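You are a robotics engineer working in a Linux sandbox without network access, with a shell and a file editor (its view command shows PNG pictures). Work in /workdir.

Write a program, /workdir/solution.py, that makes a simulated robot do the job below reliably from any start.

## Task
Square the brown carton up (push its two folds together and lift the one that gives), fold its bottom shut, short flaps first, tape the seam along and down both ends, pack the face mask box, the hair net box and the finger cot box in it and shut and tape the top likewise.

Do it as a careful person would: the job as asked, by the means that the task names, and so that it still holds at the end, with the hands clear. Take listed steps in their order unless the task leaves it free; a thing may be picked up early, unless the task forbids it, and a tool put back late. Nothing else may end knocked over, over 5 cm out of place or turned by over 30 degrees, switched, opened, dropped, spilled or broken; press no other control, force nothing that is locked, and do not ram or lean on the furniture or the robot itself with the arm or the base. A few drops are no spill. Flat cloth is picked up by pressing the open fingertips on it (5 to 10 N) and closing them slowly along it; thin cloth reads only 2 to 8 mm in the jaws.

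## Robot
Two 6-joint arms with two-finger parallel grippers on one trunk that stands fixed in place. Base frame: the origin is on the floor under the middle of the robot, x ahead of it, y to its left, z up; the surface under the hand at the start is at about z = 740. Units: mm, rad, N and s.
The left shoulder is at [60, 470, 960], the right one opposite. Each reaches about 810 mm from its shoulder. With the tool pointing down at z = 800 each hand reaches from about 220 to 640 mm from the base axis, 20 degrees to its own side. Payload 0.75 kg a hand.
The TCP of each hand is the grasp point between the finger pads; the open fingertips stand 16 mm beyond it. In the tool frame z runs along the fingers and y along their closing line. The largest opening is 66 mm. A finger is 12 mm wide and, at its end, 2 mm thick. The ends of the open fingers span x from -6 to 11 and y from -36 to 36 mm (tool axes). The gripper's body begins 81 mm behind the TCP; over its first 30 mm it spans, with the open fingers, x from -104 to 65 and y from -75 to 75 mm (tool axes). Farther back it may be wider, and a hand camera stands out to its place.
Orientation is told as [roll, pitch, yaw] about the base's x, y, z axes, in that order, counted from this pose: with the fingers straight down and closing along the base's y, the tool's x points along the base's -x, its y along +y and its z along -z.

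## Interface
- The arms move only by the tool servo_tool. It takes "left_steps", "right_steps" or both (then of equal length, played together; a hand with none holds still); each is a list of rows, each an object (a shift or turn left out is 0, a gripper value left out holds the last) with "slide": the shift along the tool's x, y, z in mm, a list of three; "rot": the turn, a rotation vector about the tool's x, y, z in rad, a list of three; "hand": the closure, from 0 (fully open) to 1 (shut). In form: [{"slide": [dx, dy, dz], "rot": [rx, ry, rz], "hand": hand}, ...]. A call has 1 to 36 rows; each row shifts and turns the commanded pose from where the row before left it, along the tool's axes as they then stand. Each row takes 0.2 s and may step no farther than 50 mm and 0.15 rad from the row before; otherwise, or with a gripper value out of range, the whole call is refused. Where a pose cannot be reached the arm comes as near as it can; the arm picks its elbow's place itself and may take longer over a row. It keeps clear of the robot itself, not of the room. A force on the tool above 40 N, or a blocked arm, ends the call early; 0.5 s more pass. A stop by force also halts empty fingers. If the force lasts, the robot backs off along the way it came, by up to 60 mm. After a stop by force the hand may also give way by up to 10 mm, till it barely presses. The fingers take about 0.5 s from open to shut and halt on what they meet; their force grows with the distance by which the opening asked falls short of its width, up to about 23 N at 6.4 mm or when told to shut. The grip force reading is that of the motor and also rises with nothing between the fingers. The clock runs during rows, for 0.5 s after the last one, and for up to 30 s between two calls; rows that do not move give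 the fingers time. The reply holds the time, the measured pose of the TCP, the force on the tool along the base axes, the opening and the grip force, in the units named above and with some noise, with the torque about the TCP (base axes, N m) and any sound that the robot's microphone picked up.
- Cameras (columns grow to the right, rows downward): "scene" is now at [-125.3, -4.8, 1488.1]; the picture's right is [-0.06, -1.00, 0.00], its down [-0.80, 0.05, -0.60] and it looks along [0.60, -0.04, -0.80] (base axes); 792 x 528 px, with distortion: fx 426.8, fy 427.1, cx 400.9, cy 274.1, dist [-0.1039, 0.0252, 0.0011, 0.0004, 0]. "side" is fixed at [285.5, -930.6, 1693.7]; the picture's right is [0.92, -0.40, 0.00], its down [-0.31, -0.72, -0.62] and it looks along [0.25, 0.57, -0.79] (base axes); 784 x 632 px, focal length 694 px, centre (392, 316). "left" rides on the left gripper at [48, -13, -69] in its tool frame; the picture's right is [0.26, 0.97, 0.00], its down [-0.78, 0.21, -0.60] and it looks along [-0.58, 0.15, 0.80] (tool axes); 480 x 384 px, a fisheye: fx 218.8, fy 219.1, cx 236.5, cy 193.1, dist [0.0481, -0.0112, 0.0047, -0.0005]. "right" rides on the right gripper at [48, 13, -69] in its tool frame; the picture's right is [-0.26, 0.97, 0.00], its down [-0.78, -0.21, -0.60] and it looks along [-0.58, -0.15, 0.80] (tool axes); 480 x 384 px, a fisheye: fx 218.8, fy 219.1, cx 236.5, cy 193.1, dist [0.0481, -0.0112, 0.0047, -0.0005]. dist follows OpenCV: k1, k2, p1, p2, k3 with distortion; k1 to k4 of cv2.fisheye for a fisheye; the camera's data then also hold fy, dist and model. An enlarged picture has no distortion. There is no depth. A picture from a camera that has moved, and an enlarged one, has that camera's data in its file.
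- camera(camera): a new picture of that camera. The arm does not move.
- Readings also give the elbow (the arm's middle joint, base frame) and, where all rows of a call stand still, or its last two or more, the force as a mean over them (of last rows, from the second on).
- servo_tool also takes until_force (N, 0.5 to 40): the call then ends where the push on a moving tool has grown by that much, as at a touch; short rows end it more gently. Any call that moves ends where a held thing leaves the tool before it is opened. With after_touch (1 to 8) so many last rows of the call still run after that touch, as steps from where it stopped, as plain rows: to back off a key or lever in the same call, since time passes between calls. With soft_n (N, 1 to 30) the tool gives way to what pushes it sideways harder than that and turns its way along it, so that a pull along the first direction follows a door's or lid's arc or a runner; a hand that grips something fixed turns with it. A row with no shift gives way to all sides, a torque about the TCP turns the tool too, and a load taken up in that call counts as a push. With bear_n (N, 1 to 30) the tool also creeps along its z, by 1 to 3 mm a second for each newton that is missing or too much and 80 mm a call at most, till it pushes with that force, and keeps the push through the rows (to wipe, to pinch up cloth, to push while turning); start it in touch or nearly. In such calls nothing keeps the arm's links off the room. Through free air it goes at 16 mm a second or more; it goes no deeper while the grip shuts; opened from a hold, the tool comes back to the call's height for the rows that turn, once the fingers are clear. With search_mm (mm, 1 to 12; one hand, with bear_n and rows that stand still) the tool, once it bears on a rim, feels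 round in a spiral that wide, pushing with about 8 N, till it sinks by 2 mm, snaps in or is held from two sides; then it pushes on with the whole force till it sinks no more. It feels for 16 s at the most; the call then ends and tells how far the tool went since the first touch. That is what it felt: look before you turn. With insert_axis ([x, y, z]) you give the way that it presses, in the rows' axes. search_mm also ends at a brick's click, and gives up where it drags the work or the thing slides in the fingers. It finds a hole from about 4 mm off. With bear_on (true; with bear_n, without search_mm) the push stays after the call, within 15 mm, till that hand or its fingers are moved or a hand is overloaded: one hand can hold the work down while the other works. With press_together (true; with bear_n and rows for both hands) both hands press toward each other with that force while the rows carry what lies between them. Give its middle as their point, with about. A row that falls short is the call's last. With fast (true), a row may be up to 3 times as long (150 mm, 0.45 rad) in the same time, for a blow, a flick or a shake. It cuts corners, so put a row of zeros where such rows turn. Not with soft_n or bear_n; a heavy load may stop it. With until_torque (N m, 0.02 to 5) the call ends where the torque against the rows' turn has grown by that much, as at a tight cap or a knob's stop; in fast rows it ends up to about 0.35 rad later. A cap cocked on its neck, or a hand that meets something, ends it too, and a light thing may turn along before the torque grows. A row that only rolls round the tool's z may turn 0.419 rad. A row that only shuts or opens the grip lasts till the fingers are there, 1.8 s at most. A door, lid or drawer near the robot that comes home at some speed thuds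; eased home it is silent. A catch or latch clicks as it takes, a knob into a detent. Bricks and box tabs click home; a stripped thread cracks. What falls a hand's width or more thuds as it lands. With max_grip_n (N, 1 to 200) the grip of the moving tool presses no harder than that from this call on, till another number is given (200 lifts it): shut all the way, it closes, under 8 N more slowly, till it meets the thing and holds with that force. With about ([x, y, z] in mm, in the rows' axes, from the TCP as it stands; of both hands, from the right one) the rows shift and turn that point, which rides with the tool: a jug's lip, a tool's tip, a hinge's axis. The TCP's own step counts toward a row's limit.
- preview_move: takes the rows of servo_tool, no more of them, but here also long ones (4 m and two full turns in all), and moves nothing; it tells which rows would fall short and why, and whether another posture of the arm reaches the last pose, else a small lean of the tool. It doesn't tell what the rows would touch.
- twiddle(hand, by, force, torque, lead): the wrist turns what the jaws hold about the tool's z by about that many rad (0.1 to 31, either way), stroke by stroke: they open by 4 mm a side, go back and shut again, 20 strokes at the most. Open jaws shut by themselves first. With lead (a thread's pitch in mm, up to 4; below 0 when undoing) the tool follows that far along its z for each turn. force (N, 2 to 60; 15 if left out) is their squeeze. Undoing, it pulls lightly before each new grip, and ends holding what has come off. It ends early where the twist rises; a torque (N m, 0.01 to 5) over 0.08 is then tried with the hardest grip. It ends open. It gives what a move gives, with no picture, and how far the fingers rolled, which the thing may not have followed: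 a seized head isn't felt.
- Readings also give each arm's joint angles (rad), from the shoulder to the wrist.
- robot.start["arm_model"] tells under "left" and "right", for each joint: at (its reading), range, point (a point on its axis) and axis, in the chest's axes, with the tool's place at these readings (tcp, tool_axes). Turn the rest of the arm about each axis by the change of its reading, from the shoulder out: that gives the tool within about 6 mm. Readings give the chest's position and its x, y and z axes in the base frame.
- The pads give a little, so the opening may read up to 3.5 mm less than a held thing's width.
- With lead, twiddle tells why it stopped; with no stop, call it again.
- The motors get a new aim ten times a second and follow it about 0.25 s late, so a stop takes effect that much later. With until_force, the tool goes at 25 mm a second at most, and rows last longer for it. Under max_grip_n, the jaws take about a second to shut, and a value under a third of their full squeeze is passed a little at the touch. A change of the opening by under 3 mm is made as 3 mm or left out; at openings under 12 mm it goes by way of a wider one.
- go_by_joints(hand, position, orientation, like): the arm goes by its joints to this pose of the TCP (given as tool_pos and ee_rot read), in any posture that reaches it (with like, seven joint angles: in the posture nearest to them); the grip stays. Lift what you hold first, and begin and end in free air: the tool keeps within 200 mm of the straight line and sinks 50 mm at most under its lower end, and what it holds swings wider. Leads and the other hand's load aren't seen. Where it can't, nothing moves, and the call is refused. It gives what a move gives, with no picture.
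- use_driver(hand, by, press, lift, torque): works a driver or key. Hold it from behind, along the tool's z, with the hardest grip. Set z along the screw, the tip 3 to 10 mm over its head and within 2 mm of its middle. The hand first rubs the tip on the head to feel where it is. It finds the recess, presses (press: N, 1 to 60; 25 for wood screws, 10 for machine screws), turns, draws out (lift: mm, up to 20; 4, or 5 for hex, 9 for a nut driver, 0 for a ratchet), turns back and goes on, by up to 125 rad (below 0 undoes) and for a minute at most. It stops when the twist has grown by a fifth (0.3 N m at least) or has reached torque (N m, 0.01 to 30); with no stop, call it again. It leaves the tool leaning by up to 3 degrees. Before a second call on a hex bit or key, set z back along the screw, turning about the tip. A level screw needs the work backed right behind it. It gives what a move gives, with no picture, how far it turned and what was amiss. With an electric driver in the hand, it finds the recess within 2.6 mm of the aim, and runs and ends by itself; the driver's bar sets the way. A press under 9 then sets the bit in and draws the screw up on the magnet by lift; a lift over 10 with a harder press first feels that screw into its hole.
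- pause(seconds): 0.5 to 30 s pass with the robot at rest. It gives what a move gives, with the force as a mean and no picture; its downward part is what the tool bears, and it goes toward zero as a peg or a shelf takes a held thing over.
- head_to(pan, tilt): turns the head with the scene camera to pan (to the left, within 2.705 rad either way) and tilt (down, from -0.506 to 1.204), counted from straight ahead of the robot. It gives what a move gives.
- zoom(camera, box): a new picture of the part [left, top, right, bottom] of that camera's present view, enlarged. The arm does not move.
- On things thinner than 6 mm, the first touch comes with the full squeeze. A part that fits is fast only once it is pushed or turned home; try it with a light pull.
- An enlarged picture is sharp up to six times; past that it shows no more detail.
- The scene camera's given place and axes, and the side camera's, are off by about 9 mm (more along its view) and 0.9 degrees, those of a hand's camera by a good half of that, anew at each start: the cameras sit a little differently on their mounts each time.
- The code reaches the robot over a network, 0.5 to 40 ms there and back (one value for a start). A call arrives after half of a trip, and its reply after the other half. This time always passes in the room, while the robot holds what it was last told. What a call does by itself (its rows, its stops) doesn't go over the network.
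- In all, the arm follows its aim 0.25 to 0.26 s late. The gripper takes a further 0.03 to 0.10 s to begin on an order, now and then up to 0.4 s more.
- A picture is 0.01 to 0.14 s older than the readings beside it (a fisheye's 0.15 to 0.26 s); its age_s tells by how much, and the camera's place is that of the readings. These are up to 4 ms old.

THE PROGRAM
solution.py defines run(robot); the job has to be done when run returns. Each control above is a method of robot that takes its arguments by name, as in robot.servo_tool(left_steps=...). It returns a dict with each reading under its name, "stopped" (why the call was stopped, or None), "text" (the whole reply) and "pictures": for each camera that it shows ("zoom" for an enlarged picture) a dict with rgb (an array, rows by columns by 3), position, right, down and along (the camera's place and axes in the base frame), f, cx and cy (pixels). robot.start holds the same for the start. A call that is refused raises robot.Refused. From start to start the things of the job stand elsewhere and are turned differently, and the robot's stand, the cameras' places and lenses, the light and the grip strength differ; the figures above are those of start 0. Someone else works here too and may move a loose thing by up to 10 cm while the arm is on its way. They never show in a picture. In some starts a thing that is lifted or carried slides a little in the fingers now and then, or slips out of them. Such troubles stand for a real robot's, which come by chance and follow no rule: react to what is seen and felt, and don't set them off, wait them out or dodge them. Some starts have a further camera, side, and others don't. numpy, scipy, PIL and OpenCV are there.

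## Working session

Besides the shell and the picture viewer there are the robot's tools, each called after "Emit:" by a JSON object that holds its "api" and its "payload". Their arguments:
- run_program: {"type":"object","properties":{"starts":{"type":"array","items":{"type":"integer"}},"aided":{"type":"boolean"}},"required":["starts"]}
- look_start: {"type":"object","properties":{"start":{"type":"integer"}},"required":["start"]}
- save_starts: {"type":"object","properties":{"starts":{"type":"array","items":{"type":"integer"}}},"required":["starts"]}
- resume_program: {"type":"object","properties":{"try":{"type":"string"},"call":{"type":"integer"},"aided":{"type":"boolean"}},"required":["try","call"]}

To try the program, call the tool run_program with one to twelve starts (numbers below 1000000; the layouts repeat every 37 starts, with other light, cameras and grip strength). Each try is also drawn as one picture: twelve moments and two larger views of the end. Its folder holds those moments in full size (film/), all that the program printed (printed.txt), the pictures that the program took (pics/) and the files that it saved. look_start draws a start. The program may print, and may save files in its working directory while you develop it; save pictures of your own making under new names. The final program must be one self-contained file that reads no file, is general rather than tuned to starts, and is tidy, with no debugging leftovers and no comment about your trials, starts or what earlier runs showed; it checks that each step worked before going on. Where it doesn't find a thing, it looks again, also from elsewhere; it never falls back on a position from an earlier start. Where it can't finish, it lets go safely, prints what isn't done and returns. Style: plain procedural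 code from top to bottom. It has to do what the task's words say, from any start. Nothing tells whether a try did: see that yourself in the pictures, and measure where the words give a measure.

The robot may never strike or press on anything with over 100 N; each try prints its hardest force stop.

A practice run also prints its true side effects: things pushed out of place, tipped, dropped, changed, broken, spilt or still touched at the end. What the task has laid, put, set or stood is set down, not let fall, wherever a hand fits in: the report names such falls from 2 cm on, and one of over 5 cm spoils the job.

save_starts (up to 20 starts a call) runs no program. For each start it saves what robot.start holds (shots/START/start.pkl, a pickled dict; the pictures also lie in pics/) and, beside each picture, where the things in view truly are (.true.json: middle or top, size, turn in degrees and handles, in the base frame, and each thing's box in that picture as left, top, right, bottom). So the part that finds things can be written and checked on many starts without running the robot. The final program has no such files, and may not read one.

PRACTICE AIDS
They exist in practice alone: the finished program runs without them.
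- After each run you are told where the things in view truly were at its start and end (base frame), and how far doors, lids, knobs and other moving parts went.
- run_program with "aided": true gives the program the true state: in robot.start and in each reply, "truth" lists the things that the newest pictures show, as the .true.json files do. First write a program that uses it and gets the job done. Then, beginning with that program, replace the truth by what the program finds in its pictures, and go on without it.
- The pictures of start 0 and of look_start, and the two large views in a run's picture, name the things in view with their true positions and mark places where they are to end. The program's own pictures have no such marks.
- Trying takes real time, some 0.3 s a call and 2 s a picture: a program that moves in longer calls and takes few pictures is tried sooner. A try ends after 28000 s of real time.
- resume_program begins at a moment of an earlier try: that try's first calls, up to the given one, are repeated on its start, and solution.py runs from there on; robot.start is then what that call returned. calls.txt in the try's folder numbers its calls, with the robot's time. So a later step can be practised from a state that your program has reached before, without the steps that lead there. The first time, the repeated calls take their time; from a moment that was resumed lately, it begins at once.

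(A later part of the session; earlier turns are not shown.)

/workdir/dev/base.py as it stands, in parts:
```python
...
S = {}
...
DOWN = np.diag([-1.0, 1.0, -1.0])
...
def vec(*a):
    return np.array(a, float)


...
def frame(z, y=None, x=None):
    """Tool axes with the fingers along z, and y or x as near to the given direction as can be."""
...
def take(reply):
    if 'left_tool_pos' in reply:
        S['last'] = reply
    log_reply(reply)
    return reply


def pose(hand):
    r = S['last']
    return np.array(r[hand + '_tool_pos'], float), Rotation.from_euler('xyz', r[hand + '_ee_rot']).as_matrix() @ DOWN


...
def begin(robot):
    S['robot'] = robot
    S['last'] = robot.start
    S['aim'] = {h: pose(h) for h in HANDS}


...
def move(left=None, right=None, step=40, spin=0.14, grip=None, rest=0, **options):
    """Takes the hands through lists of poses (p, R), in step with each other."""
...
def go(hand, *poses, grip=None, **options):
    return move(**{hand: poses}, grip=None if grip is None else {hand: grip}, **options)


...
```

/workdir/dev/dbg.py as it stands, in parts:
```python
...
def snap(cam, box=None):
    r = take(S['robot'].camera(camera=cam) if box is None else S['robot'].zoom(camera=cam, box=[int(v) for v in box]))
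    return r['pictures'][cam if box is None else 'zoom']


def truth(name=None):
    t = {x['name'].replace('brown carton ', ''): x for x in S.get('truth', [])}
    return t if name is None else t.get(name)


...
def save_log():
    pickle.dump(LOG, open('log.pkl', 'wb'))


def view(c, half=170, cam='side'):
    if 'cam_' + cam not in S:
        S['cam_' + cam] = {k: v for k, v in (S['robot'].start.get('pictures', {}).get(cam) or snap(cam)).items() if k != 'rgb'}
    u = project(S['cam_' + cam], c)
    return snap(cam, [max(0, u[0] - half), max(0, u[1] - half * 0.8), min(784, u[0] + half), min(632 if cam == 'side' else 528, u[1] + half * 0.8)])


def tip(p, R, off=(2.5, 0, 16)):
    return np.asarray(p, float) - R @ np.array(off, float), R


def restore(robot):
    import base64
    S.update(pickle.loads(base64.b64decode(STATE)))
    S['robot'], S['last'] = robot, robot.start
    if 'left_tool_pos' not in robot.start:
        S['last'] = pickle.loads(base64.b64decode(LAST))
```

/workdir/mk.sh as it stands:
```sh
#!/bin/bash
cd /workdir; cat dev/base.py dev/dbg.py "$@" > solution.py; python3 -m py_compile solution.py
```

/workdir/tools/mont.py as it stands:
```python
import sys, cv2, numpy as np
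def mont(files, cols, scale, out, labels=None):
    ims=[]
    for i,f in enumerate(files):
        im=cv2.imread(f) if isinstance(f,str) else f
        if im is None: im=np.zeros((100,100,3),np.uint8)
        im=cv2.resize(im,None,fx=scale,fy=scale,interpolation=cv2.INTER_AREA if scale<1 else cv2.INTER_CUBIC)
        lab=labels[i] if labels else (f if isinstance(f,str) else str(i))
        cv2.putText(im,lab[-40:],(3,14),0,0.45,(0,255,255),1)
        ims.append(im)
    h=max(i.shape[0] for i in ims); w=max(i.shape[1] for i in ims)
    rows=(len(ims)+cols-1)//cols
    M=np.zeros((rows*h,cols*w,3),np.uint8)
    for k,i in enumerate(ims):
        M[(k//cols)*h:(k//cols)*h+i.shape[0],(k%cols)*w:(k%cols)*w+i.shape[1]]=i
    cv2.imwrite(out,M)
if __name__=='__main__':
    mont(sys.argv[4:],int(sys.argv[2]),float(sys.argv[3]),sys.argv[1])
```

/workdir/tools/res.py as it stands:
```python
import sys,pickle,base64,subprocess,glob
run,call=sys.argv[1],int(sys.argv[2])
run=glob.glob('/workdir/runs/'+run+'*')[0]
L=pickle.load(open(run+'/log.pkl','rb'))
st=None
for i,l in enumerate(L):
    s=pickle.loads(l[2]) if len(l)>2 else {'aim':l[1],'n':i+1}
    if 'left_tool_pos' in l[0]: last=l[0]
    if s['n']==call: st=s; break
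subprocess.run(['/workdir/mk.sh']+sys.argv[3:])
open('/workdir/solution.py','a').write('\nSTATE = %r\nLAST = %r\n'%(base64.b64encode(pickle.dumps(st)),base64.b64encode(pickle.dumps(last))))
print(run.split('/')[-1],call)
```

Emit:
{"api": "resume_program", "payload": {"try": "013_start9", "call": 12, "aided": true}}

```text
start 9: the program ran to its end; ended at 47 s after 15 calls; force stops 0; side effects: carton is still touched; carton back is still touched; picture: runs/014_start9/film.png
truly, at the start (base frame, mm): brown carton middle [353.0, -135.0, 742.0], turned -90.0 degrees; face mask box middle [252.0, 187.0, 765.0], turned 87.0 degrees; brown carton inside top [308.0, -135.0, 828.0], turned -90.0 degrees; hair net box middle [340.0, 183.0, 763.0], turned 87.0 degrees; finger cot box middle [426.0, 179.0, 761.0], turned 87.0 degrees; brown carton back wall middle [353.0, -305.0, 752.0], turned to 178.0 degrees (shut 90.0, open 0.0); brown carton left wall middle [353.0, -100.0, 749.0], turned to 2.0 degrees (shut 90.0, open 0.0); brown carton front top flap middle [447.0, -135.0, 742.0], turned to 0.0 degrees (shut 90.0, open 0.0); brown carton back top flap middle [447.0, -305.0, 752.0], turned to 0.0 degrees (shut 90.0, open 0.0); brown carton left top flap middle [443.0, -100.0, 749.0], turned to 0.0 degrees (shut 90.0, open 0.0); brown carton front bottom flap middle [259.0, -135.0, 742.0], turned to 0.0 degrees (shut 90.0, open 0.0); brown carton back bottom flap middle [259.0, -305.0, 752.0], turned to 0.0 degrees (shut 90.0, open 0.0); brown carton left bottom flap middle [263.0, -100.0, 749.0], turned to 0.0 degrees (shut 90.0, open 0.0); order tray middle [340.0, 183.0, 745.0], turned 87.0 degrees; red tape gun middle [373.0,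 -550.0, 769.0], turned 0.0 degrees
truly, at the end (base frame, mm): brown carton middle [368.0, -139.0, 742.0], turned -93.0 degrees; face mask box middle [252.0, 187.0, 765.0], turned 87.0 degrees; brown carton inside top [324.0, -136.0, 828.0], turned -93.0 degrees; hair net box middle [340.0, 183.0, 763.0], turned 87.0 degrees; finger cot box middle [426.0, 179.0, 761.0], turned 87.0 degrees; brown carton left wall middle [371.0, -94.0, 783.0], turned to 26.3 degrees (shut 90.0, open 0.0); brown carton right wall middle [357.0, -336.0, 780.0], turned to 26.3 degrees (shut 90.0, open 0.0); brown carton left bottom flap middle [281.0, -89.0, 783.0], turned to 0.0 degrees (shut 90.0, open 0.0); brown carton right bottom flap middle [267.0, -330.0, 780.0], turned to -0.0 degrees (shut 90.0, open 0.0); brown carton back wall middle [360.0, -291.0, 821.0], turned to 153.7 degrees (shut 90.0, open 0.0); brown carton left top flap middle [461.0, -99.0, 783.0], turned to 0.0 degrees (shut 90.0, open 0.0); red tape gun middle [373.0, -550.0, 769.0], turned 0.0 degrees; brown carton front bottom flap middle [275.0, -133.0, 742.0], turned to 0.3 degrees (shut 90.0, open 0.0); brown carton back bottom flap middle [266.0, -285.0, 821.0], turned to 0.0 degrees (shut 90.0, open 0.0); brown carton back top flap middle [453.0, -296.0, 821.0], turned to 0.0 degrees (shut 90.0, open 0.0); brown carton front top flap middle [462.0, -144.0, 742.0], turned to 0.0 degrees (shut 90.0, open 0.0)
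truly, parts that move: brown carton back wall turns from 90 (shut) to 0 (open) degrees: 178 at the start, 76.9 to 178 on the way, 153.7 at the end; brown carton left wall turns from 90 (shut) to 0 (open) degrees: 2 at the start, 2 to 103.1 on the way, 26.3 at the end; brown carton front top flap turns from 90 (shut) to 0 (open) degrees: 0 at the start, 0 to 0 on the way, 0 at the end; brown carton back top flap turns from 90 (shut) to 0 (open) degrees: 0 at the start, 0 to 0 on the way, 0 at the end; brown carton left top flap turns from 90 (shut) to 0 (open) degrees: 0 at the start, 0 to 0 on the way, 0 at the end; brown carton front bottom flap turns from 90 (shut) to 0 (open) degrees: 0 at the start, 0 to 0.3 on the way, 0.3 at the end; brown carton back bottom flap turns from 90 (shut) to 0 (open) degrees: 0 at the start, 0 to 0 on the way, 0 at the end; brown carton left bottom flap turns from 90 (shut) to 0 (open) degrees: 0 at the start, 0 to 0 on the way, 0 at the end
13 a55 (50.3, [364.0, -121.0, 875.0]) | l p[372   2 755] e[14  9  0] r[0.2 0.1 1.4] F[0 8 5] w0 | r p[ 349 -370  884] e[  1 -10  -1] r[-0.6  0.5 -0.5] F[ 0 -7  0] w40
14 a70 (65.9, [366.0, -83.0, 900.0]) | l p[372   2 755] e[14  9  0] r[0.2 0.1 1.4] F[0 8 5] w0 | r p[ 352 -333  909] e[  4 -12   3] r[-0.4 -0.6 -0.7] F[-2 -9  8] w40
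15 a85 (84.4, [369.0, -31.0, 915.0]) | l p[372   2 755] e[14  9  0] r[0.  0.1 1.5] F[1 8 5] w0 | r p[ 351 -284  918] e[ 3 -6  2] r[ 0.1 -0.6 -0.4] F[-2 -5  3] w40
16 a95 (103.1, [372.0, -6.0, 915.0]) | l p[372   2 755] e[15  9  0] r[0.  0.2 1.5] F[0 9 4] w0 | r p[ 352 -258  916] e[  4 -10   0] r[-0.6 -0.2 -0.3] F[-4 -8  2] w40
19 a85 (97.3, [365.0, -20.0, 912.0]) | l p[359  -6 755] e[2 1 0] r[-0.1  0.2  0.1] F[-1  2  1] w0 | r p[ 349 -273  917] e[1 4 2] r[ 0.3 -0.3  0. ] F[3 3 4] w40
20 a75 (87.3, [363.0, -49.0, 914.0]) | l p[359  -6 755] e[2 1 0] r[-0.1  0.2  0.1] F[-1  1  1] w0 | r p[ 348 -302  918] e[0 4 8] r[ 0.8 -0.4  0.2] F[-1  1 12] w40
21 a65 (69.5, [368.0, -82.0, 903.0]) | l p[360  -6 755] e[2 1 0] r[-0.1  0.2  0. ] F[-1  3  0] w0 | r p[ 352 -334  907] e[4 0 7] r[ 0.6 -1.  -0.2] F[ 0 -2 12] w40
22 a55 (58.4, [367.0, -111.0, 889.0]) | l p[360  -6 755] e[2 1 0] r[-0.1  0.2  0. ] F[-1  4  2] w0 | r p[ 351 -362  892] e[ 3 -2  7] r[ 0.1 -0.6 -0.3] F[-2 -4 11] w40
23 a45 (47.4, [367.0, -135.0, 869.0]) | l p[361  -5 755] e[3 2 0] r[-0.1  0.2  0.2] F[-1  5  3] w0 | r p[ 352 -386  872] e[ 4 -3  6] r[-0.1 -0.7 -0.3] F[-2 -7 10] w40
24 a35 (37.2, [366.0, -155.0, 847.0]) | l p[361  -5 755] e[3 2 0] r[-0.1  0.2  0.2] F[-1  5  3] w0 | r p[ 352 -405  850] e[ 4 -4  6] r[ 0.  -0.7  0. ] F[-1 -5  7] w40
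25 a25 (26.5, [366.0, -171.0, 820.0]) | l p[362  -5 755] e[4 2 0] r[0.  0.2 0.3] F[-1  5  3] w0 | r p[ 351 -420  823] e[ 3 -4  5] r[-0.  -0.6 -0.1] F[ 0 -6  6] w40
27 free lw=26 rw=26 lb=0 rb=-0 bw=154 lt=0 fb=0 bb=0 bt=0 ft=0 | l p[362  -4 755] e[5 3 0] r[0.  0.2 0.3] F[-1  5  3] w0 | r p[ 351 -421  822] e[ 3 -4  4] r[ 0.1 -0.6 -0.3] F[ 0 -6  5] w40
```

```bash
cd /workdir; python3 tools/mont.py view/m.png 2 0.9 $(ls runs/014_start9/pics/*zoom.png | tail -2); cat > dev/e4.py <<'E'
def wall():
    t = truth()
    for n in ('left wall', 'right wall'):
        if n in t:
            return t[n]['now'], t[n]['pivot']


def run(robot):
    restore(robot)
    p, R = S['aim']['right']
    go('right', (p + vec(0, -15, 5), R), (p + vec(0, -30, 40), R), step=5, rest=2)
    st('free %s' % (wall(),))
    take(robot.pause(seconds=5))
    st('free %s' % (wall(),))
    take(robot.pause(seconds=20))
    st('free %s' % (wall(),))
    view(vec(353, -200, 830), 200)
    save_log()
E
python3 tools/res.py 014 16 dev/e4.py
```

```text
014_start9 16
```

View /workdir/view/m.png

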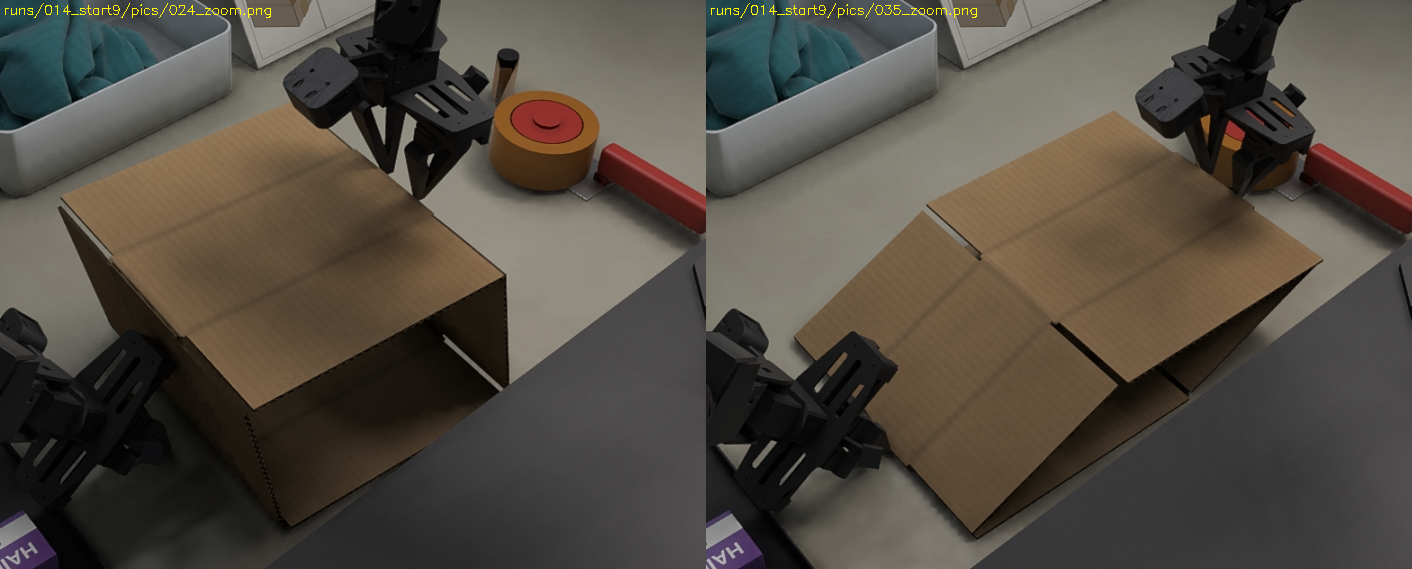

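Emit:
{"api": "resume_program", "payload": {"try": "014_start9", "call": 16, "aided": true}}

```text
start 9: the program ran to its end; ended at 58 s after 5 calls; force stops 0; side effects: carton right is still touched; carton left is still touched; picture: runs/015_start9/film.png
truly, at the start (base frame, mm): brown carton middle [353.0, -135.0, 742.0], turned -90.0 degrees; face mask box middle [252.0, 187.0, 765.0], turned 87.0 degrees; brown carton inside top [308.0, -135.0, 828.0], turned -90.0 degrees; hair net box middle [340.0, 183.0, 763.0], turned 87.0 degrees; finger cot box middle [426.0, 179.0, 761.0], turned 87.0 degrees; brown carton back wall middle [353.0, -305.0, 752.0], turned to 178.0 degrees (shut 90.0, open 0.0); brown carton left wall middle [353.0, -100.0, 749.0], turned to 2.0 degrees (shut 90.0, open 0.0); brown carton front top flap middle [447.0, -135.0, 742.0], turned to 0.0 degrees (shut 90.0, open 0.0); brown carton back top flap middle [447.0, -305.0, 752.0], turned to 0.0 degrees (shut 90.0, open 0.0); brown carton left top flap middle [443.0, -100.0, 749.0], turned to 0.0 degrees (shut 90.0, open 0.0); brown carton front bottom flap middle [259.0, -135.0, 742.0], turned to 0.0 degrees (shut 90.0, open 0.0); brown carton back bottom flap middle [259.0, -305.0, 752.0], turned to 0.0 degrees (shut 90.0, open 0.0); brown carton left bottom flap middle [263.0, -100.0, 749.0], turned to 0.0 degrees (shut 90.0, open 0.0); order tray middle [340.0, 183.0, 745.0], turned 87.0 degrees; red tape gun middle [373.0, -550.0, 769.0], turned 0.0 degrees
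truly, at the end (base frame, mm): brown carton middle [354.0, -141.0, 758.0], turned -93.0 degrees; face mask box middle [252.0, 187.0, 765.0], turned 87.0 degrees; hair net box middle [340.0, 183.0, 763.0], turned 87.0 degrees; finger cot box middle [426.0, 179.0, 761.0], turned 87.0 degrees; brown carton left wall middle [361.0, -23.0, 829.0], turned to 79.9 degrees (shut 90.0, open 0.0); brown carton right wall middle [347.0, -264.0, 862.0], turned to 79.9 degrees (shut 90.0, open 0.0); brown carton left bottom flap middle [271.0, -18.0, 829.0], turned to 0.0 degrees (shut 90.0, open 0.0); brown carton left top flap middle [451.0, -29.0, 829.0], turned to 0.0 degrees (shut 90.0, open 0.0); brown carton right bottom flap middle [257.0, -259.0, 861.0], turned to -0.0 degrees (shut 90.0, open 0.0); brown carton right top flap middle [437.0, -270.0, 861.0], turned to -0.0 degrees (shut 90.0, open 0.0); brown carton back wall middle [354.0, -147.0, 932.0], turned to 100.1 degrees (shut 90.0, open 0.0); brown carton front bottom flap middle [260.0, -136.0, 759.0], turned to 0.3 degrees (shut 90.0, open 0.0); brown carton back bottom flap middle [260.0, -141.0, 932.0], turned to 0.0 degrees (shut 90.0, open 0.0); brown carton back top flap middle [447.0, -152.0, 932.0], turned to 0.0 degrees (shut 90.0, open 0.0); brown carton front top flap middle [448.0, -146.0, 758.0], turned to 0.1 degrees (shut 90.0, open 0.0); order tray middle [340.0, 183.0, 745.0], turned 87.0 degrees
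truly, parts that move: brown carton back wall turns from 90 (shut) to 0 (open) degrees: 178 at the start, 76.9 to 178 on the way, 100.1 at the end; brown carton left wall turns from 90 (shut) to 0 (open) degrees: 2 at the start, 2 to 103.1 on the way, 79.9 at the end; brown carton front top flap turns from 90 (shut) to 0 (open) degrees: 0 at the start, 0 to 0.1 on the way, 0.1 at the end; brown carton back top flap turns from 90 (shut) to 0 (open) degrees: 0 at the start, 0 to 0 on the way, 0 at the end; brown carton left top flap turns from 90 (shut) to 0 (open) degrees: 0 at the start, 0 to 0 on the way, 0 at the end; brown carton front bottom flap turns from 90 (shut) to 0 (open) degrees: 0 at the start, 0 to 0.3 on the way, 0.3 at the end; brown carton back bottom flap turns from 90 (shut) to 0 (open) degrees: 0 at the start, 0 to 0 on the way, 0 at the end; brown carton left bottom flap turns from 90 (shut) to 0 (open) degrees: 0 at the start, 0 to 0 on the way, 0 at the end
17 free (80.3, [361.0, -29.0, 913.0]) | l p[362  -5 755] e[4 2 0] r[-0.   0.2  0.4] F[-1  2  1] w0 | r p[ 346 -280  948] e[-2 -2 -7] r[-0.6  0.8  0. ] F[-1  0 -4] w40
18 free (80.2, [361.0, -29.0, 913.0]) | l p[362  -5 755] e[4 2 0] r[-0.1  0.2  0.3] F[-1  2  1] w0 | r p[ 347 -279  950] e[-1 -2 -6] r[-0.5  0.6  0. ] F[ 0  0 -3] w40
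19 free (79.9, [361.0, -28.0, 914.0]) | l p[361  -6 755] e[4 1 0] r[-0.1  0.2  0.2] F[0 2 1] w0 | r p[ 348 -279  952] e[ 0 -1 -3] r[-0.1  0.2 -0.1] F[ 0  0 -2] w40
```

```bash
cd /workdir; cat > dev/e4.py <<'E'
def wall():
    t = truth()
    for n in ('left wall', 'right wall'):
        if n in t:
            return t[n]['now'], t[n]['pivot']


def run(robot):
    restore(robot)
    p, R = S['aim']['right']
    for d in (20, 40, 60, 80, 110, 150):
        go('right', (p + vec(0, -d, 0), R), step=5, rest=2)
        st('free %s' % (wall(),))
    take(robot.pause(seconds=5))
    st('free %s' % (wall(),))
    take(robot.pause(seconds=20))
    st('free %s' % (wall(),))
    view(vec(353, -200, 830), 200)
    save_log()
E
python3 tools/res.py 014 16 dev/e4.py
```

```text
014_start9 16
```

Emit:
{"api": "resume_program", "payload": {"try": "014_start9", "call": 16, "aided": true}}

```text
start 9: the program ran to its end; ended at 66 s after 10 calls; force stops 0; side effects: none; picture: runs/016_start9/film.png
truly, at the start (base frame, mm): brown carton middle [353.0, -135.0, 742.0], turned -90.0 degrees; face mask box middle [252.0, 187.0, 765.0], turned 87.0 degrees; brown carton inside top [308.0, -135.0, 828.0], turned -90.0 degrees; hair net box middle [340.0, 183.0, 763.0], turned 87.0 degrees; finger cot box middle [426.0, 179.0, 761.0], turned 87.0 degrees; brown carton back wall middle [353.0, -305.0, 752.0], turned to 178.0 degrees (shut 90.0, open 0.0); brown carton left wall middle [353.0, -100.0, 749.0], turned to 2.0 degrees (shut 90.0, open 0.0); brown carton front top flap middle [447.0, -135.0, 742.0], turned to 0.0 degrees (shut 90.0, open 0.0); brown carton back top flap middle [447.0, -305.0, 752.0], turned to 0.0 degrees (shut 90.0, open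 0.0); brown carton left top flap middle [443.0, -100.0, 749.0], turned to 0.0 degrees (shut 90.0, open 0.0); brown carton front bottom flap middle [259.0, -135.0, 742.0], turned to 0.0 degrees (shut 90.0, open 0.0); brown carton back bottom flap middle [259.0, -305.0, 752.0], turned to 0.0 degrees (shut 90.0, open 0.0); brown carton left bottom flap middle [263.0, -100.0, 749.0], turned to 0.0 degrees (shut 90.0, open 0.0); order tray middle [340.0, 183.0, 745.0], turned 87.0 degrees; red tape gun middle [373.0, -550.0, 769.0], turned 0.0 degrees
truly, at the end (base frame, mm): brown carton middle [360.0, -142.0, 742.0], turned -93.0 degrees; face mask box middle [252.0, 187.0, 765.0], turned 87.0 degrees; brown carton inside top [316.0, -140.0, 828.0], turned -93.0 degrees; hair net box middle [340.0, 183.0, 763.0], turned 87.0 degrees; finger cot box middle [426.0, 179.0, 761.0], turned 87.0 degrees; brown carton left wall middle [363.0, -89.0, 796.0], turned to 36.7 degrees (shut 90.0, open 0.0); brown carton left bottom flap middle [273.0, -84.0, 796.0], turned to 0.0 degrees (shut 90.0, open 0.0); brown carton back wall middle [352.0, -278.0, 847.0], turned to 143.3 degrees (shut 90.0, open 0.0); brown carton left top flap middle [453.0, -95.0, 796.0], turned to 0.0 degrees (shut 90.0, open 0.0); brown carton right wall middle [349.0, -331.0, 793.0], turned to 36.7 degrees (shut 90.0, open 0.0); brown carton front bottom flap middle [266.0, -137.0, 742.0], turned to 0.3 degrees (shut 90.0, open 0.0); brown carton back top flap middle [446.0, -284.0, 847.0], turned to 0.0 degrees (shut 90.0, open 0.0); brown carton right top flap middle [439.0, -336.0, 793.0], turned to -0.0 degrees (shut 90.0, open 0.0); brown carton back bottom flap middle [258.0, -273.0, 847.0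], turned to 0.0 degrees (shut 90.0, open 0.0); brown carton right bottom flap middle [259.0, -326.0, 793.0], turned to -0.0 degrees (shut 90.0, open 0.0); brown carton front top flap middle [454.0, -148.0, 742.0], turned to 0.0 degrees (shut 90.0, open 0.0)
truly, parts that move: brown carton back wall turns from 90 (shut) to 0 (open) degrees: 178 at the start, 76.9 to 178 on the way, 143.3 at the end; brown carton left wall turns from 90 (shut) to 0 (open) degrees: 2 at the start, 2 to 103.1 on the way, 36.7 at the end; brown carton front top flap turns from 90 (shut) to 0 (open) degrees: 0 at the start, 0 to 0 on the way, 0 at the end; brown carton back top flap turns from 90 (shut) to 0 (open) degrees: 0 at the start, 0 to 0 on the way, 0 at the end; brown carton left top flap turns from 90 (shut) to 0 (open) degrees: 0 at the start, 0 to 0 on the way, 0 at the end; brown carton front bottom flap turns from 90 (shut) to 0 (open) degrees: 0 at the start, 0 to 0.3 on the way, 0.3 at the end; brown carton back bottom flap turns from 90 (shut) to 0 (open) degrees: 0 at the start, 0 to 0 on the way, 0 at the end; brown carton left bottom flap turns from 90 (shut) to 0 (open) degrees: 0 at the start, 0 to 0 on the way, 0 at the end
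17 free (99.4, [364.0, -14.0, 911.0]) | l p[364  -3 755] e[7 4 0] r[-0.   0.2  0.6] F[0 3 1] w0 | r p[ 350 -267  917] e[2 0 1] r[-0.  -0.2 -0.1] F[3 2 3] w40
18 free (93.9, [363.0, -30.0, 913.0]) | l p[359  -6 755] e[2 1 1] r[-0.   0.3  0.1] F[-1  2  1] w0 | r p[ 349 -283  918] e[1 4 3] r[ 0.4 -0.4  0. ] F[3 3 5] w40
19 free (86.9, [362.0, -51.0, 913.0]) | l p[359  -6 755] e[2 1 1] r[-0.   0.2  0.1] F[-1  2  1] w0 | r p[ 348 -304  918] e[0 4 3] r[0.3 0.  0.1] F[2 2 4] w40
20 free (72.7, [364.0, -75.0, 906.0]) | l p[359  -7 755] e[2 0 1] r[-0.   0.2  0.1] F[-1  1  1] w0 | r p[ 350 -326  914] e[ 2  1 -1] r[0.2 0.1 0. ] F[4 2 0] w40
21 free (36.7, [359.0, -159.0, 845.0]) | l p[359  -7 755] e[2 0 1] r[-0.   0.2  0. ] F[-1  1  1] w0 | r p[ 350 -354  915] e[2 4 0] r[0.3 0.1 0. ] F[4 3 0] w40
22 free (36.7, [359.0, -159.0, 845.0]) | l p[359  -7 755] e[2 0 0] r[-0.   0.2  0. ] F[-1  1  1] w0 | r p[ 349 -395  915] e[ 1  3 -1] r[0.4 0.1 0. ] F[4 2 0] w40
23 free (36.7, [359.0, -159.0, 845.0]) | l p[359  -7 755] e[2 0 0] r[-0.   0.2  0. ] F[0 1 1] w0 | r p[ 348 -395  915] e[ 0  3 -1] r[0.4 0.2 0. ] F[ 4  2 -1] w40
24 free (36.7, [359.0, -159.0, 845.0]) | l p[359  -8 754] e[ 1 -1  0] r[-0.1  0.2  0. ] F[0 1 1] w0 | r p[ 348 -396  915] e[ 0  2 -1] r[ 0.4  0.2 -0.1] F[ 2  1 -1] w40
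```

```bash
cd /workdir
cat > dev/e4.py <<'E'
def wall():
    t = truth()
    for n in ('left wall', 'right wall'):
        if n in t:
            return t[n]['now'], t[n]['pivot'], t['brown carton']['centre'] if 'brown carton' in t else None


def run(robot):
    restore(robot)
    RR = frame(-Z, x=-Y)
    def arc(a, r=170):
        t = math.radians(a)
        return tip(vec(348, -265 - r * math.cos(t), 730 + r * math.sin(t)), RR)
    p, R = S['aim']['left']
    move([(p + vec(0, 30, 10), R), (p + vec(0, 130, 80), R), (p + vec(-50, 250, 200), R)], [arc(95, 167)], step=10)
    st('left off %s' % (wall(),))
    for a in (105, 115, 125, 135, 145):
        go('right', arc(a, 167), step=5, rest=2)
        st('a%d %s' % (a, wall()), ['right'])
    view(vec(353, -100, 830), 200)
    for a, r in ((140, 180), (130, 185), (120, 190), (110, 195), (100, 200), (90, 205), (80, 210), (70, 230)):
        go('right', arc(a, r), step=5, rest=2)
        st('a%d %s' % (a, wall()), ['right'])
    take(robot.pause(seconds=10))
    st('free %s' % (wall(),))
    view(vec(353, -150, 830), 200)
    save_log()
E
python3 tools/res.py 014 16 dev/e4.py
```

```text
014_start9 16
```

Emit:
{"api": "resume_program", "payload": {"try": "014_start9", "call": 16, "aided": true}}

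```text
start 9: the program ran to its end; ended at 76 s after 18 calls; force stops 0; side effects: none; picture: runs/017_start9/film.png
truly, at the start (base frame, mm): brown carton middle [353.0, -135.0, 742.0], turned -90.0 degrees; face mask box middle [252.0, 187.0, 765.0], turned 87.0 degrees; brown carton inside top [308.0, -135.0, 828.0], turned -90.0 degrees; hair net box middle [340.0, 183.0, 763.0], turned 87.0 degrees; finger cot box middle [426.0, 179.0, 761.0], turned 87.0 degrees; brown carton back wall middle [353.0, -305.0, 752.0], turned to 178.0 degrees (shut 90.0, open 0.0); brown carton left wall middle [353.0, -100.0, 749.0], turned to 2.0 degrees (shut 90.0, open 0.0); brown carton front top flap middle [447.0, -135.0, 742.0], turned to 0.0 degrees (shut 90.0, open 0.0); brown carton back top flap middle [447.0, -305.0, 752.0], turned to 0.0 degrees (shut 90.0, open 0.0); brown carton left top flap middle [443.0, -100.0, 749.0], turned to 0.0 degrees (shut 90.0, open 0.0); brown carton front bottom flap middle [259.0, -135.0, 742.0], turned to 0.0 degrees (shut 90.0, open 0.0); brown carton back bottom flap middle [259.0, -305.0, 752.0], turned to 0.0 degrees (shut 90.0, open 0.0); brown carton left bottom flap middle [263.0, -100.0, 749.0], turned to 0.0 degrees (shut 90.0, open 0.0); order tray middle [340.0, 183.0, 745.0], turned 87.0 degrees; red tape gun middle [373.0, -550.0, 769.0], turned 0.0 degrees
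truly, at the end (base frame, mm): brown carton middle [371.0, -28.0, 742.0], turned -94.0 degrees; face mask box middle [252.0, 188.0, 765.0], turned 87.0 degrees; brown carton inside top [327.0, -25.0, 828.0], turned -94.0 degrees; hair net box middle [340.0, 191.0, 763.0], turned 88.0 degrees; finger cot box middle [426.0, 179.0, 761.0], turned 87.0 degrees; brown carton right wall middle [357.0, -206.0, 806.0], turned to 48.2 degrees (shut 90.0, open 0.0); brown carton back wall middle [362.0, -141.0, 872.0], turned to 131.8 degrees (shut 90.0, open 0.0); order tray middle [340.0, 183.0, 745.0], turned 87.0 degrees; brown carton right bottom flap middle [268.0, -199.0, 806.0], turned to -0.0 degrees (shut 90.0, open 0.0); brown carton right top flap middle [447.0, -213.0, 806.0], turned to -0.0 degrees (shut 90.0, open 0.0); brown carton back bottom flap middle [269.0, -134.0, 872.0], turned to 0.0 degrees (shut 90.0, open 0.0); brown carton back top flap middle [456.0, -148.0, 872.0], turned to 0.0 degrees (shut 90.0, open 0.0); brown carton left bottom flap middle [286.0, 43.0, 808.0], turned to 1.5 degrees (shut 90.0, open 0.0); brown carton left wall middle [376.0, 36.0, 808.0], turned to 48.2 degrees (shut 90.0, open 0.0); red tape gun middle [373.0, -550.0, 769.0], turned 0.0 degrees; brown carton left top flap middle [466.0, 29.0, 808.0], turned to 0.0 degrees (shut 90.0, open 0.0)
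truly, parts that move: brown carton back wall turns from 90 (shut) to 0 (open) degrees: 178 at the start, 71.8 to 178 on the way, 131.8 at the end; brown carton left wall turns from 90 (shut) to 0 (open) degrees: 2 at the start, 2 to 108.2 on the way, 48.2 at the end; brown carton front top flap turns from 90 (shut) to 0 (open) degrees: 0 at the start, 0 to 0 on the way, 0 at the end; brown carton back top flap turns from 90 (shut) to 0 (open) degrees: 0 at the start, 0 to 0 on the way, 0 at the end; brown carton left top flap turns from 90 (shut) to 0 (open) degrees: 0 at the start, 0 to 0 on the way, 0 at the end; brown carton front bottom flap turns from 90 (shut) to 0 (open) degrees: 0 at the start, 0 to 0.3 on the way, 0.3 at the end; brown carton back bottom flap turns from 90 (shut) to 0 (open) degrees: 0 at the start, 0 to 0 on the way, 0 at the end; brown carton left bottom flap turns from 90 (shut) to 0 (open) degrees: 0 at the start, 0 to 2.4 on the way, 1.5 at the end
17 left off (102.4, [366.0, 3.0, 910.0], [355.0, -154.0, 742.0]) | l p[306 239 954] e[-2 -4  0] r[-0.8  0.1 -0.6] F[ 3 -3 -1] w0 | r p[ 350 -250  916] e[ 2 -2  3] r[ 0.1 -0.4 -0.1] F[-1 -1  2] w40
18 a105 (103.6, [373.0, 30.0, 909.0], [357.0, -129.0, 742.0]) | r p[ 347 -223  909] e[-1 -4  1] r[-0.1  0.  -0.1] F[-4 -5  0] w40
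19 a115 (103.2, [380.0, 57.0, 909.0], [361.0, -101.0, 742.0]) | r p[ 349 -198  898] e[ 1 -7  1] r[-0.2  0.1 -0.2] F[-4 -4  0] w40
20 a125 (103.0, [382.0, 89.0, 909.0], [363.0, -69.0, 742.0]) | r p[ 349 -171  884] e[ 1 -4  2] r[-0.3  0.  -0.2] F[-3 -5  0] w40
21 a135 (102.0, [385.0, 116.0, 910.0], [366.0, -38.0, 742.0]) | r p[ 350 -150  866] e[ 2 -5  2] r[-0.3  0.  -0.2] F[-4 -5  1] w40
22 a145 (108.2, [386.0, 140.0, 905.0], [369.0, -32.0, 742.0]) | r p[ 351 -132  845] e[ 3 -6  3] r[-0.5  0.  -0.2] F[-4 -6  1] w40
25 a140 (106.6, [386.0, 141.0, 905.0], [369.0, -32.0, 745.0]) | r p[ 349 -131  854] e[ 1 -6 -8] r[-1.4  0.7 -0.1] F[ 0 -1 -3] w40
26 a130 (97.5, [384.0, 124.0, 910.0], [370.0, -31.0, 751.0]) | r p[ 348 -142  884] e[ 0  2 -4] r[-0.6 -0.   0. ] F[ 4  5 -2] w40
27 a120 (89.5, [380.0, 90.0, 914.0], [371.0, -29.0, 742.0]) | r p[ 348 -165  908] e[ 0  3 -3] r[-0.5  0.  -0.1] F[ 4  4 -1] w40
28 a110 (76.9, [377.0, 53.0, 909.0], [371.0, -28.0, 742.0]) | r p[ 347 -192  927] e[-1  4 -2] r[-0.3 -0.   0. ] F[4 4 0] w40
29 a100 (48.2, [372.0, -21.0, 871.0], [371.0, -28.0, 742.0]) | r p[ 349 -226  943] e[1 2 0] r[-0.1 -0.   0. ] F[4 4 0] w40
30 a90 (48.2, [372.0, -21.0, 871.0], [371.0, -28.0, 742.0]) | r p[ 348 -259  951] e[0 3 0] r[0. 0. 0.] F[4 4 0] w40
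31 a80 (48.2, [372.0, -21.0, 871.0], [371.0, -28.0, 742.0]) | r p[ 348 -296  953] e[0 3 0] r[-0.   0.1  0. ] F[4 3 0] w40
32 a70 (48.2, [372.0, -21.0, 871.0], [371.0, -28.0, 742.0]) | r p[ 350 -338  961] e[ 2  3 -1] r[0.3 0.  0. ] F[4 3 1] w40
33 free (48.2, [372.0, -21.0, 871.0], [371.0, -28.0, 742.0]) | l p[305 241 955] e[-3 -2  0] r[-0.6  0.2 -0.4] F[ 1 -1 -1] w0 | r p[ 349 -339  961] e[ 1  2 -1] r[ 0.2  0.1 -0.1] F[3 2 0] w40
```

```bash
cd /workdir
cat > dev/e5.py <<'E'
def gun():
    t = truth('red tape gun')
    return t and (t['centre'], t['yaw'], t['tilt'], t['handles'])


def run(robot):
    begin(robot)
    g = vec(326, -567, 769)
    go('right', (g + 120 * Z, DOWN))
    go('right', (g + 40 * Z, DOWN), rest=2); st('above', ['right'])
    snap('right')
    e = pose('right')[0] - S['aim']['right'][0]
    go('right', (g - e + 0 * Z, DOWN), step=10, rest=2); st('at', ['right'])
    go('right', S['aim']['right'], grip=0, rest=4); st('grip %s' % S['last']['right_grasp_force'], ['right'])
    snap('right'); print(gun())
    go('right', (g - e + 40 * Z, DOWN), step=8, rest=2); st('lift', ['right'])
    snap('right'); print(gun(), S['last']['right_ft_torque'])
    go('right', (g - e + 150 * Z, DOWN), step=15, rest=2); st('lift', ['right'])
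    take(robot.pause(seconds=5))
    snap('right'); print(gun(), S['last']['right_ft_torque'])
    view(vec(380, -550, 900), 150)
    save_log()
E
./mk.sh dev/e5.py
```

```text
(no output)
```

Emit:
{"api": "run_program", "payload": {"starts": [9], "aided": true}}

```text
start 9: the program ran to its end; ended at 18 s after 12 calls; force stops 0; side effects: tape gun is still touched; picture: runs/018_start9/film.png
truly, at the start (base frame, mm): brown carton middle [353.0, -135.0, 742.0], turned -90.0 degrees; face mask box middle [252.0, 187.0, 765.0], turned 87.0 degrees; brown carton inside top [308.0, -135.0, 828.0], turned -90.0 degrees; hair net box middle [340.0, 183.0, 763.0], turned 87.0 degrees; finger cot box middle [426.0, 179.0, 761.0], turned 87.0 degrees; brown carton back wall middle [353.0, -305.0, 752.0], turned to 178.0 degrees (shut 90.0, open 0.0); brown carton left wall middle [353.0, -100.0, 749.0], turned to 2.0 degrees (shut 90.0, open 0.0); brown carton front top flap middle [447.0, -135.0, 742.0], turned to 0.0 degrees (shut 90.0, open 0.0); brown carton back top flap middle [447.0, -305.0, 752.0], turned to 0.0 degrees (shut 90.0, open 0.0); brown carton left top flap middle [443.0, -100.0, 749.0], turned to 0.0 degrees (shut 90.0, open 0.0); brown carton front bottom flap middle [259.0, -135.0, 742.0], turned to 0.0 degrees (shut 90.0, open 0.0); brown carton back bottom flap middle [259.0, -305.0, 752.0], turned to 0.0 degrees (shut 90.0, open 0.0); brown carton left bottom flap middle [263.0, -100.0, 749.0], turned to 0.0 degrees (shut 90.0, open 0.0); order tray middle [340.0, 183.0, 745.0], turned 87.0 degrees; red tape gun middle [373.0, -550.0, 769.0], turned 0.0 degrees
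truly, at the end (base frame, mm): brown carton middle [353.0, -135.0, 742.0], turned -90.0 degrees; face mask box middle [252.0, 187.0, 765.0], turned 87.0 degrees; brown carton inside top [308.0, -135.0, 828.0], turned -90.0 degrees; hair net box middle [340.0, 183.0, 763.0], turned 87.0 degrees; finger cot box middle [426.0, 179.0, 761.0], turned 87.0 degrees; red tape gun middle [363.0, -547.0, 876.0], turned -4.0 degrees; brown carton right wall middle [353.0, -340.0, 745.0], turned to 2.0 degrees (shut 90.0, open 0.0); brown carton right bottom flap middle [263.0, -340.0, 745.0], turned to -0.0 degrees (shut 90.0, open 0.0); brown carton right top flap middle [443.0, -340.0, 745.0], turned to -0.0 degrees (shut 90.0, open 0.0); brown carton back wall middle [353.0, -305.0, 752.0], turned to 178.0 degrees (shut 90.0, open 0.0); brown carton back bottom flap middle [259.0, -305.0, 752.0], turned to 0.0 degrees (shut 90.0, open 0.0); brown carton back top flap middle [447.0, -305.0, 752.0], turned to 0.0 degrees (shut 90.0, open 0.0); order tray middle [340.0, 183.0, 745.0], turned 87.0 degrees; brown carton left bottom flap middle [263.0, -100.0, 749.0], turned to 0.0 degrees (shut 90.0, open 0.0); brown carton left wall middle [353.0, -100.0, 749.0], turned to 2.0 degrees (shut 90.0, open 0.0); brown carton front bottom flap middle [259.0, -135.0, 742.0], turned to 0.0 degrees (shut 90.0, open 0.0)
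truly, parts that move: brown carton back wall turns from 90 (shut) to 0 (open) degrees: 178 at the start, 178 to 178 on the way, 178 at the end; brown carton left wall turns from 90 (shut) to 0 (open) degrees: 2 at the start, 2 to 2 on the way, 2 at the end; brown carton front top flap turns from 90 (shut) to 0 (open) degrees: 0 at the start, 0 to 0 on the way, 0 at the end; brown carton back top flap turns from 90 (shut) to 0 (open) degrees: 0 at the start, 0 to 0 on the way, 0 at the end; brown carton left top flap turns from 90 (shut) to 0 (open) degrees: 0 at the start, 0 to 0 on the way, 0 at the end; brown carton front bottom flap turns from 90 (shut) to 0 (open) degrees: 0 at the start, 0 to 0 on the way, 0 at the end; brown carton back bottom flap turns from 90 (shut) to 0 (open) degrees: 0 at the start, 0 to 0 on the way, 0 at the end; brown carton left bottom flap turns from 90 (shut) to 0 (open) degrees: 0 at the start, 0 to 0 on the way, 0 at the end
2 above | r p[ 330 -567  809] e[4 0 0] r[ 0.7 -0.8  0. ] F[1 0 2] w66
4 at | r p[ 327 -565  769] e[5 2 1] r[ 0.7 -0.8 -0.5] F[ 1 -1  2] w66
5 grip 32.9 | r p[ 326 -564  769] e[5 3 0] r[ 0.7 -0.6  0. ] F[0 0 5] w22
([375.0, -556.0, 770.0], -8.0, 2, [[280.0, -559.0, 769.0]])
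7 lift | r p[ 316 -560  802] e[-5  7 -6] r[1.5 1.5 0.3] F[ 1 -1 -8] w22
([366.0, -550.0, 795.0], -7.0, 10, [[273.0, -555.0, 810.0]]) [-0.06, 0.19, 0.03]
9 lift | r p[ 316 -561  909] e[ -5   6 -10] r[1.6 2.  0.4] F[ 0  1 -8] w22
([363.0, -547.0, 876.0], -4.0, 40, [[290.0, -559.0, 935.0]]) [-0.11, 0.22, -0.03]
```

```bash
cd /workdir; ls; ls dev tools runs
```

```text
__pycache__
dev
mk.sh
pics
runs
shots
solution.py
start0
tools
view
dev:
base.py
dbg.py
e1.py
e2.py
e3.py
e4.py
e5.py

runs:
003_start0
004_start0
005_start9
006_start1
007_start0
008_start9
009_start0
010_start9
011_start9
012_start9
013_start9
014_start9
015_start9
016_start9
017_start9
018_start9

tools:
mont.py
pic.py
res.py
```

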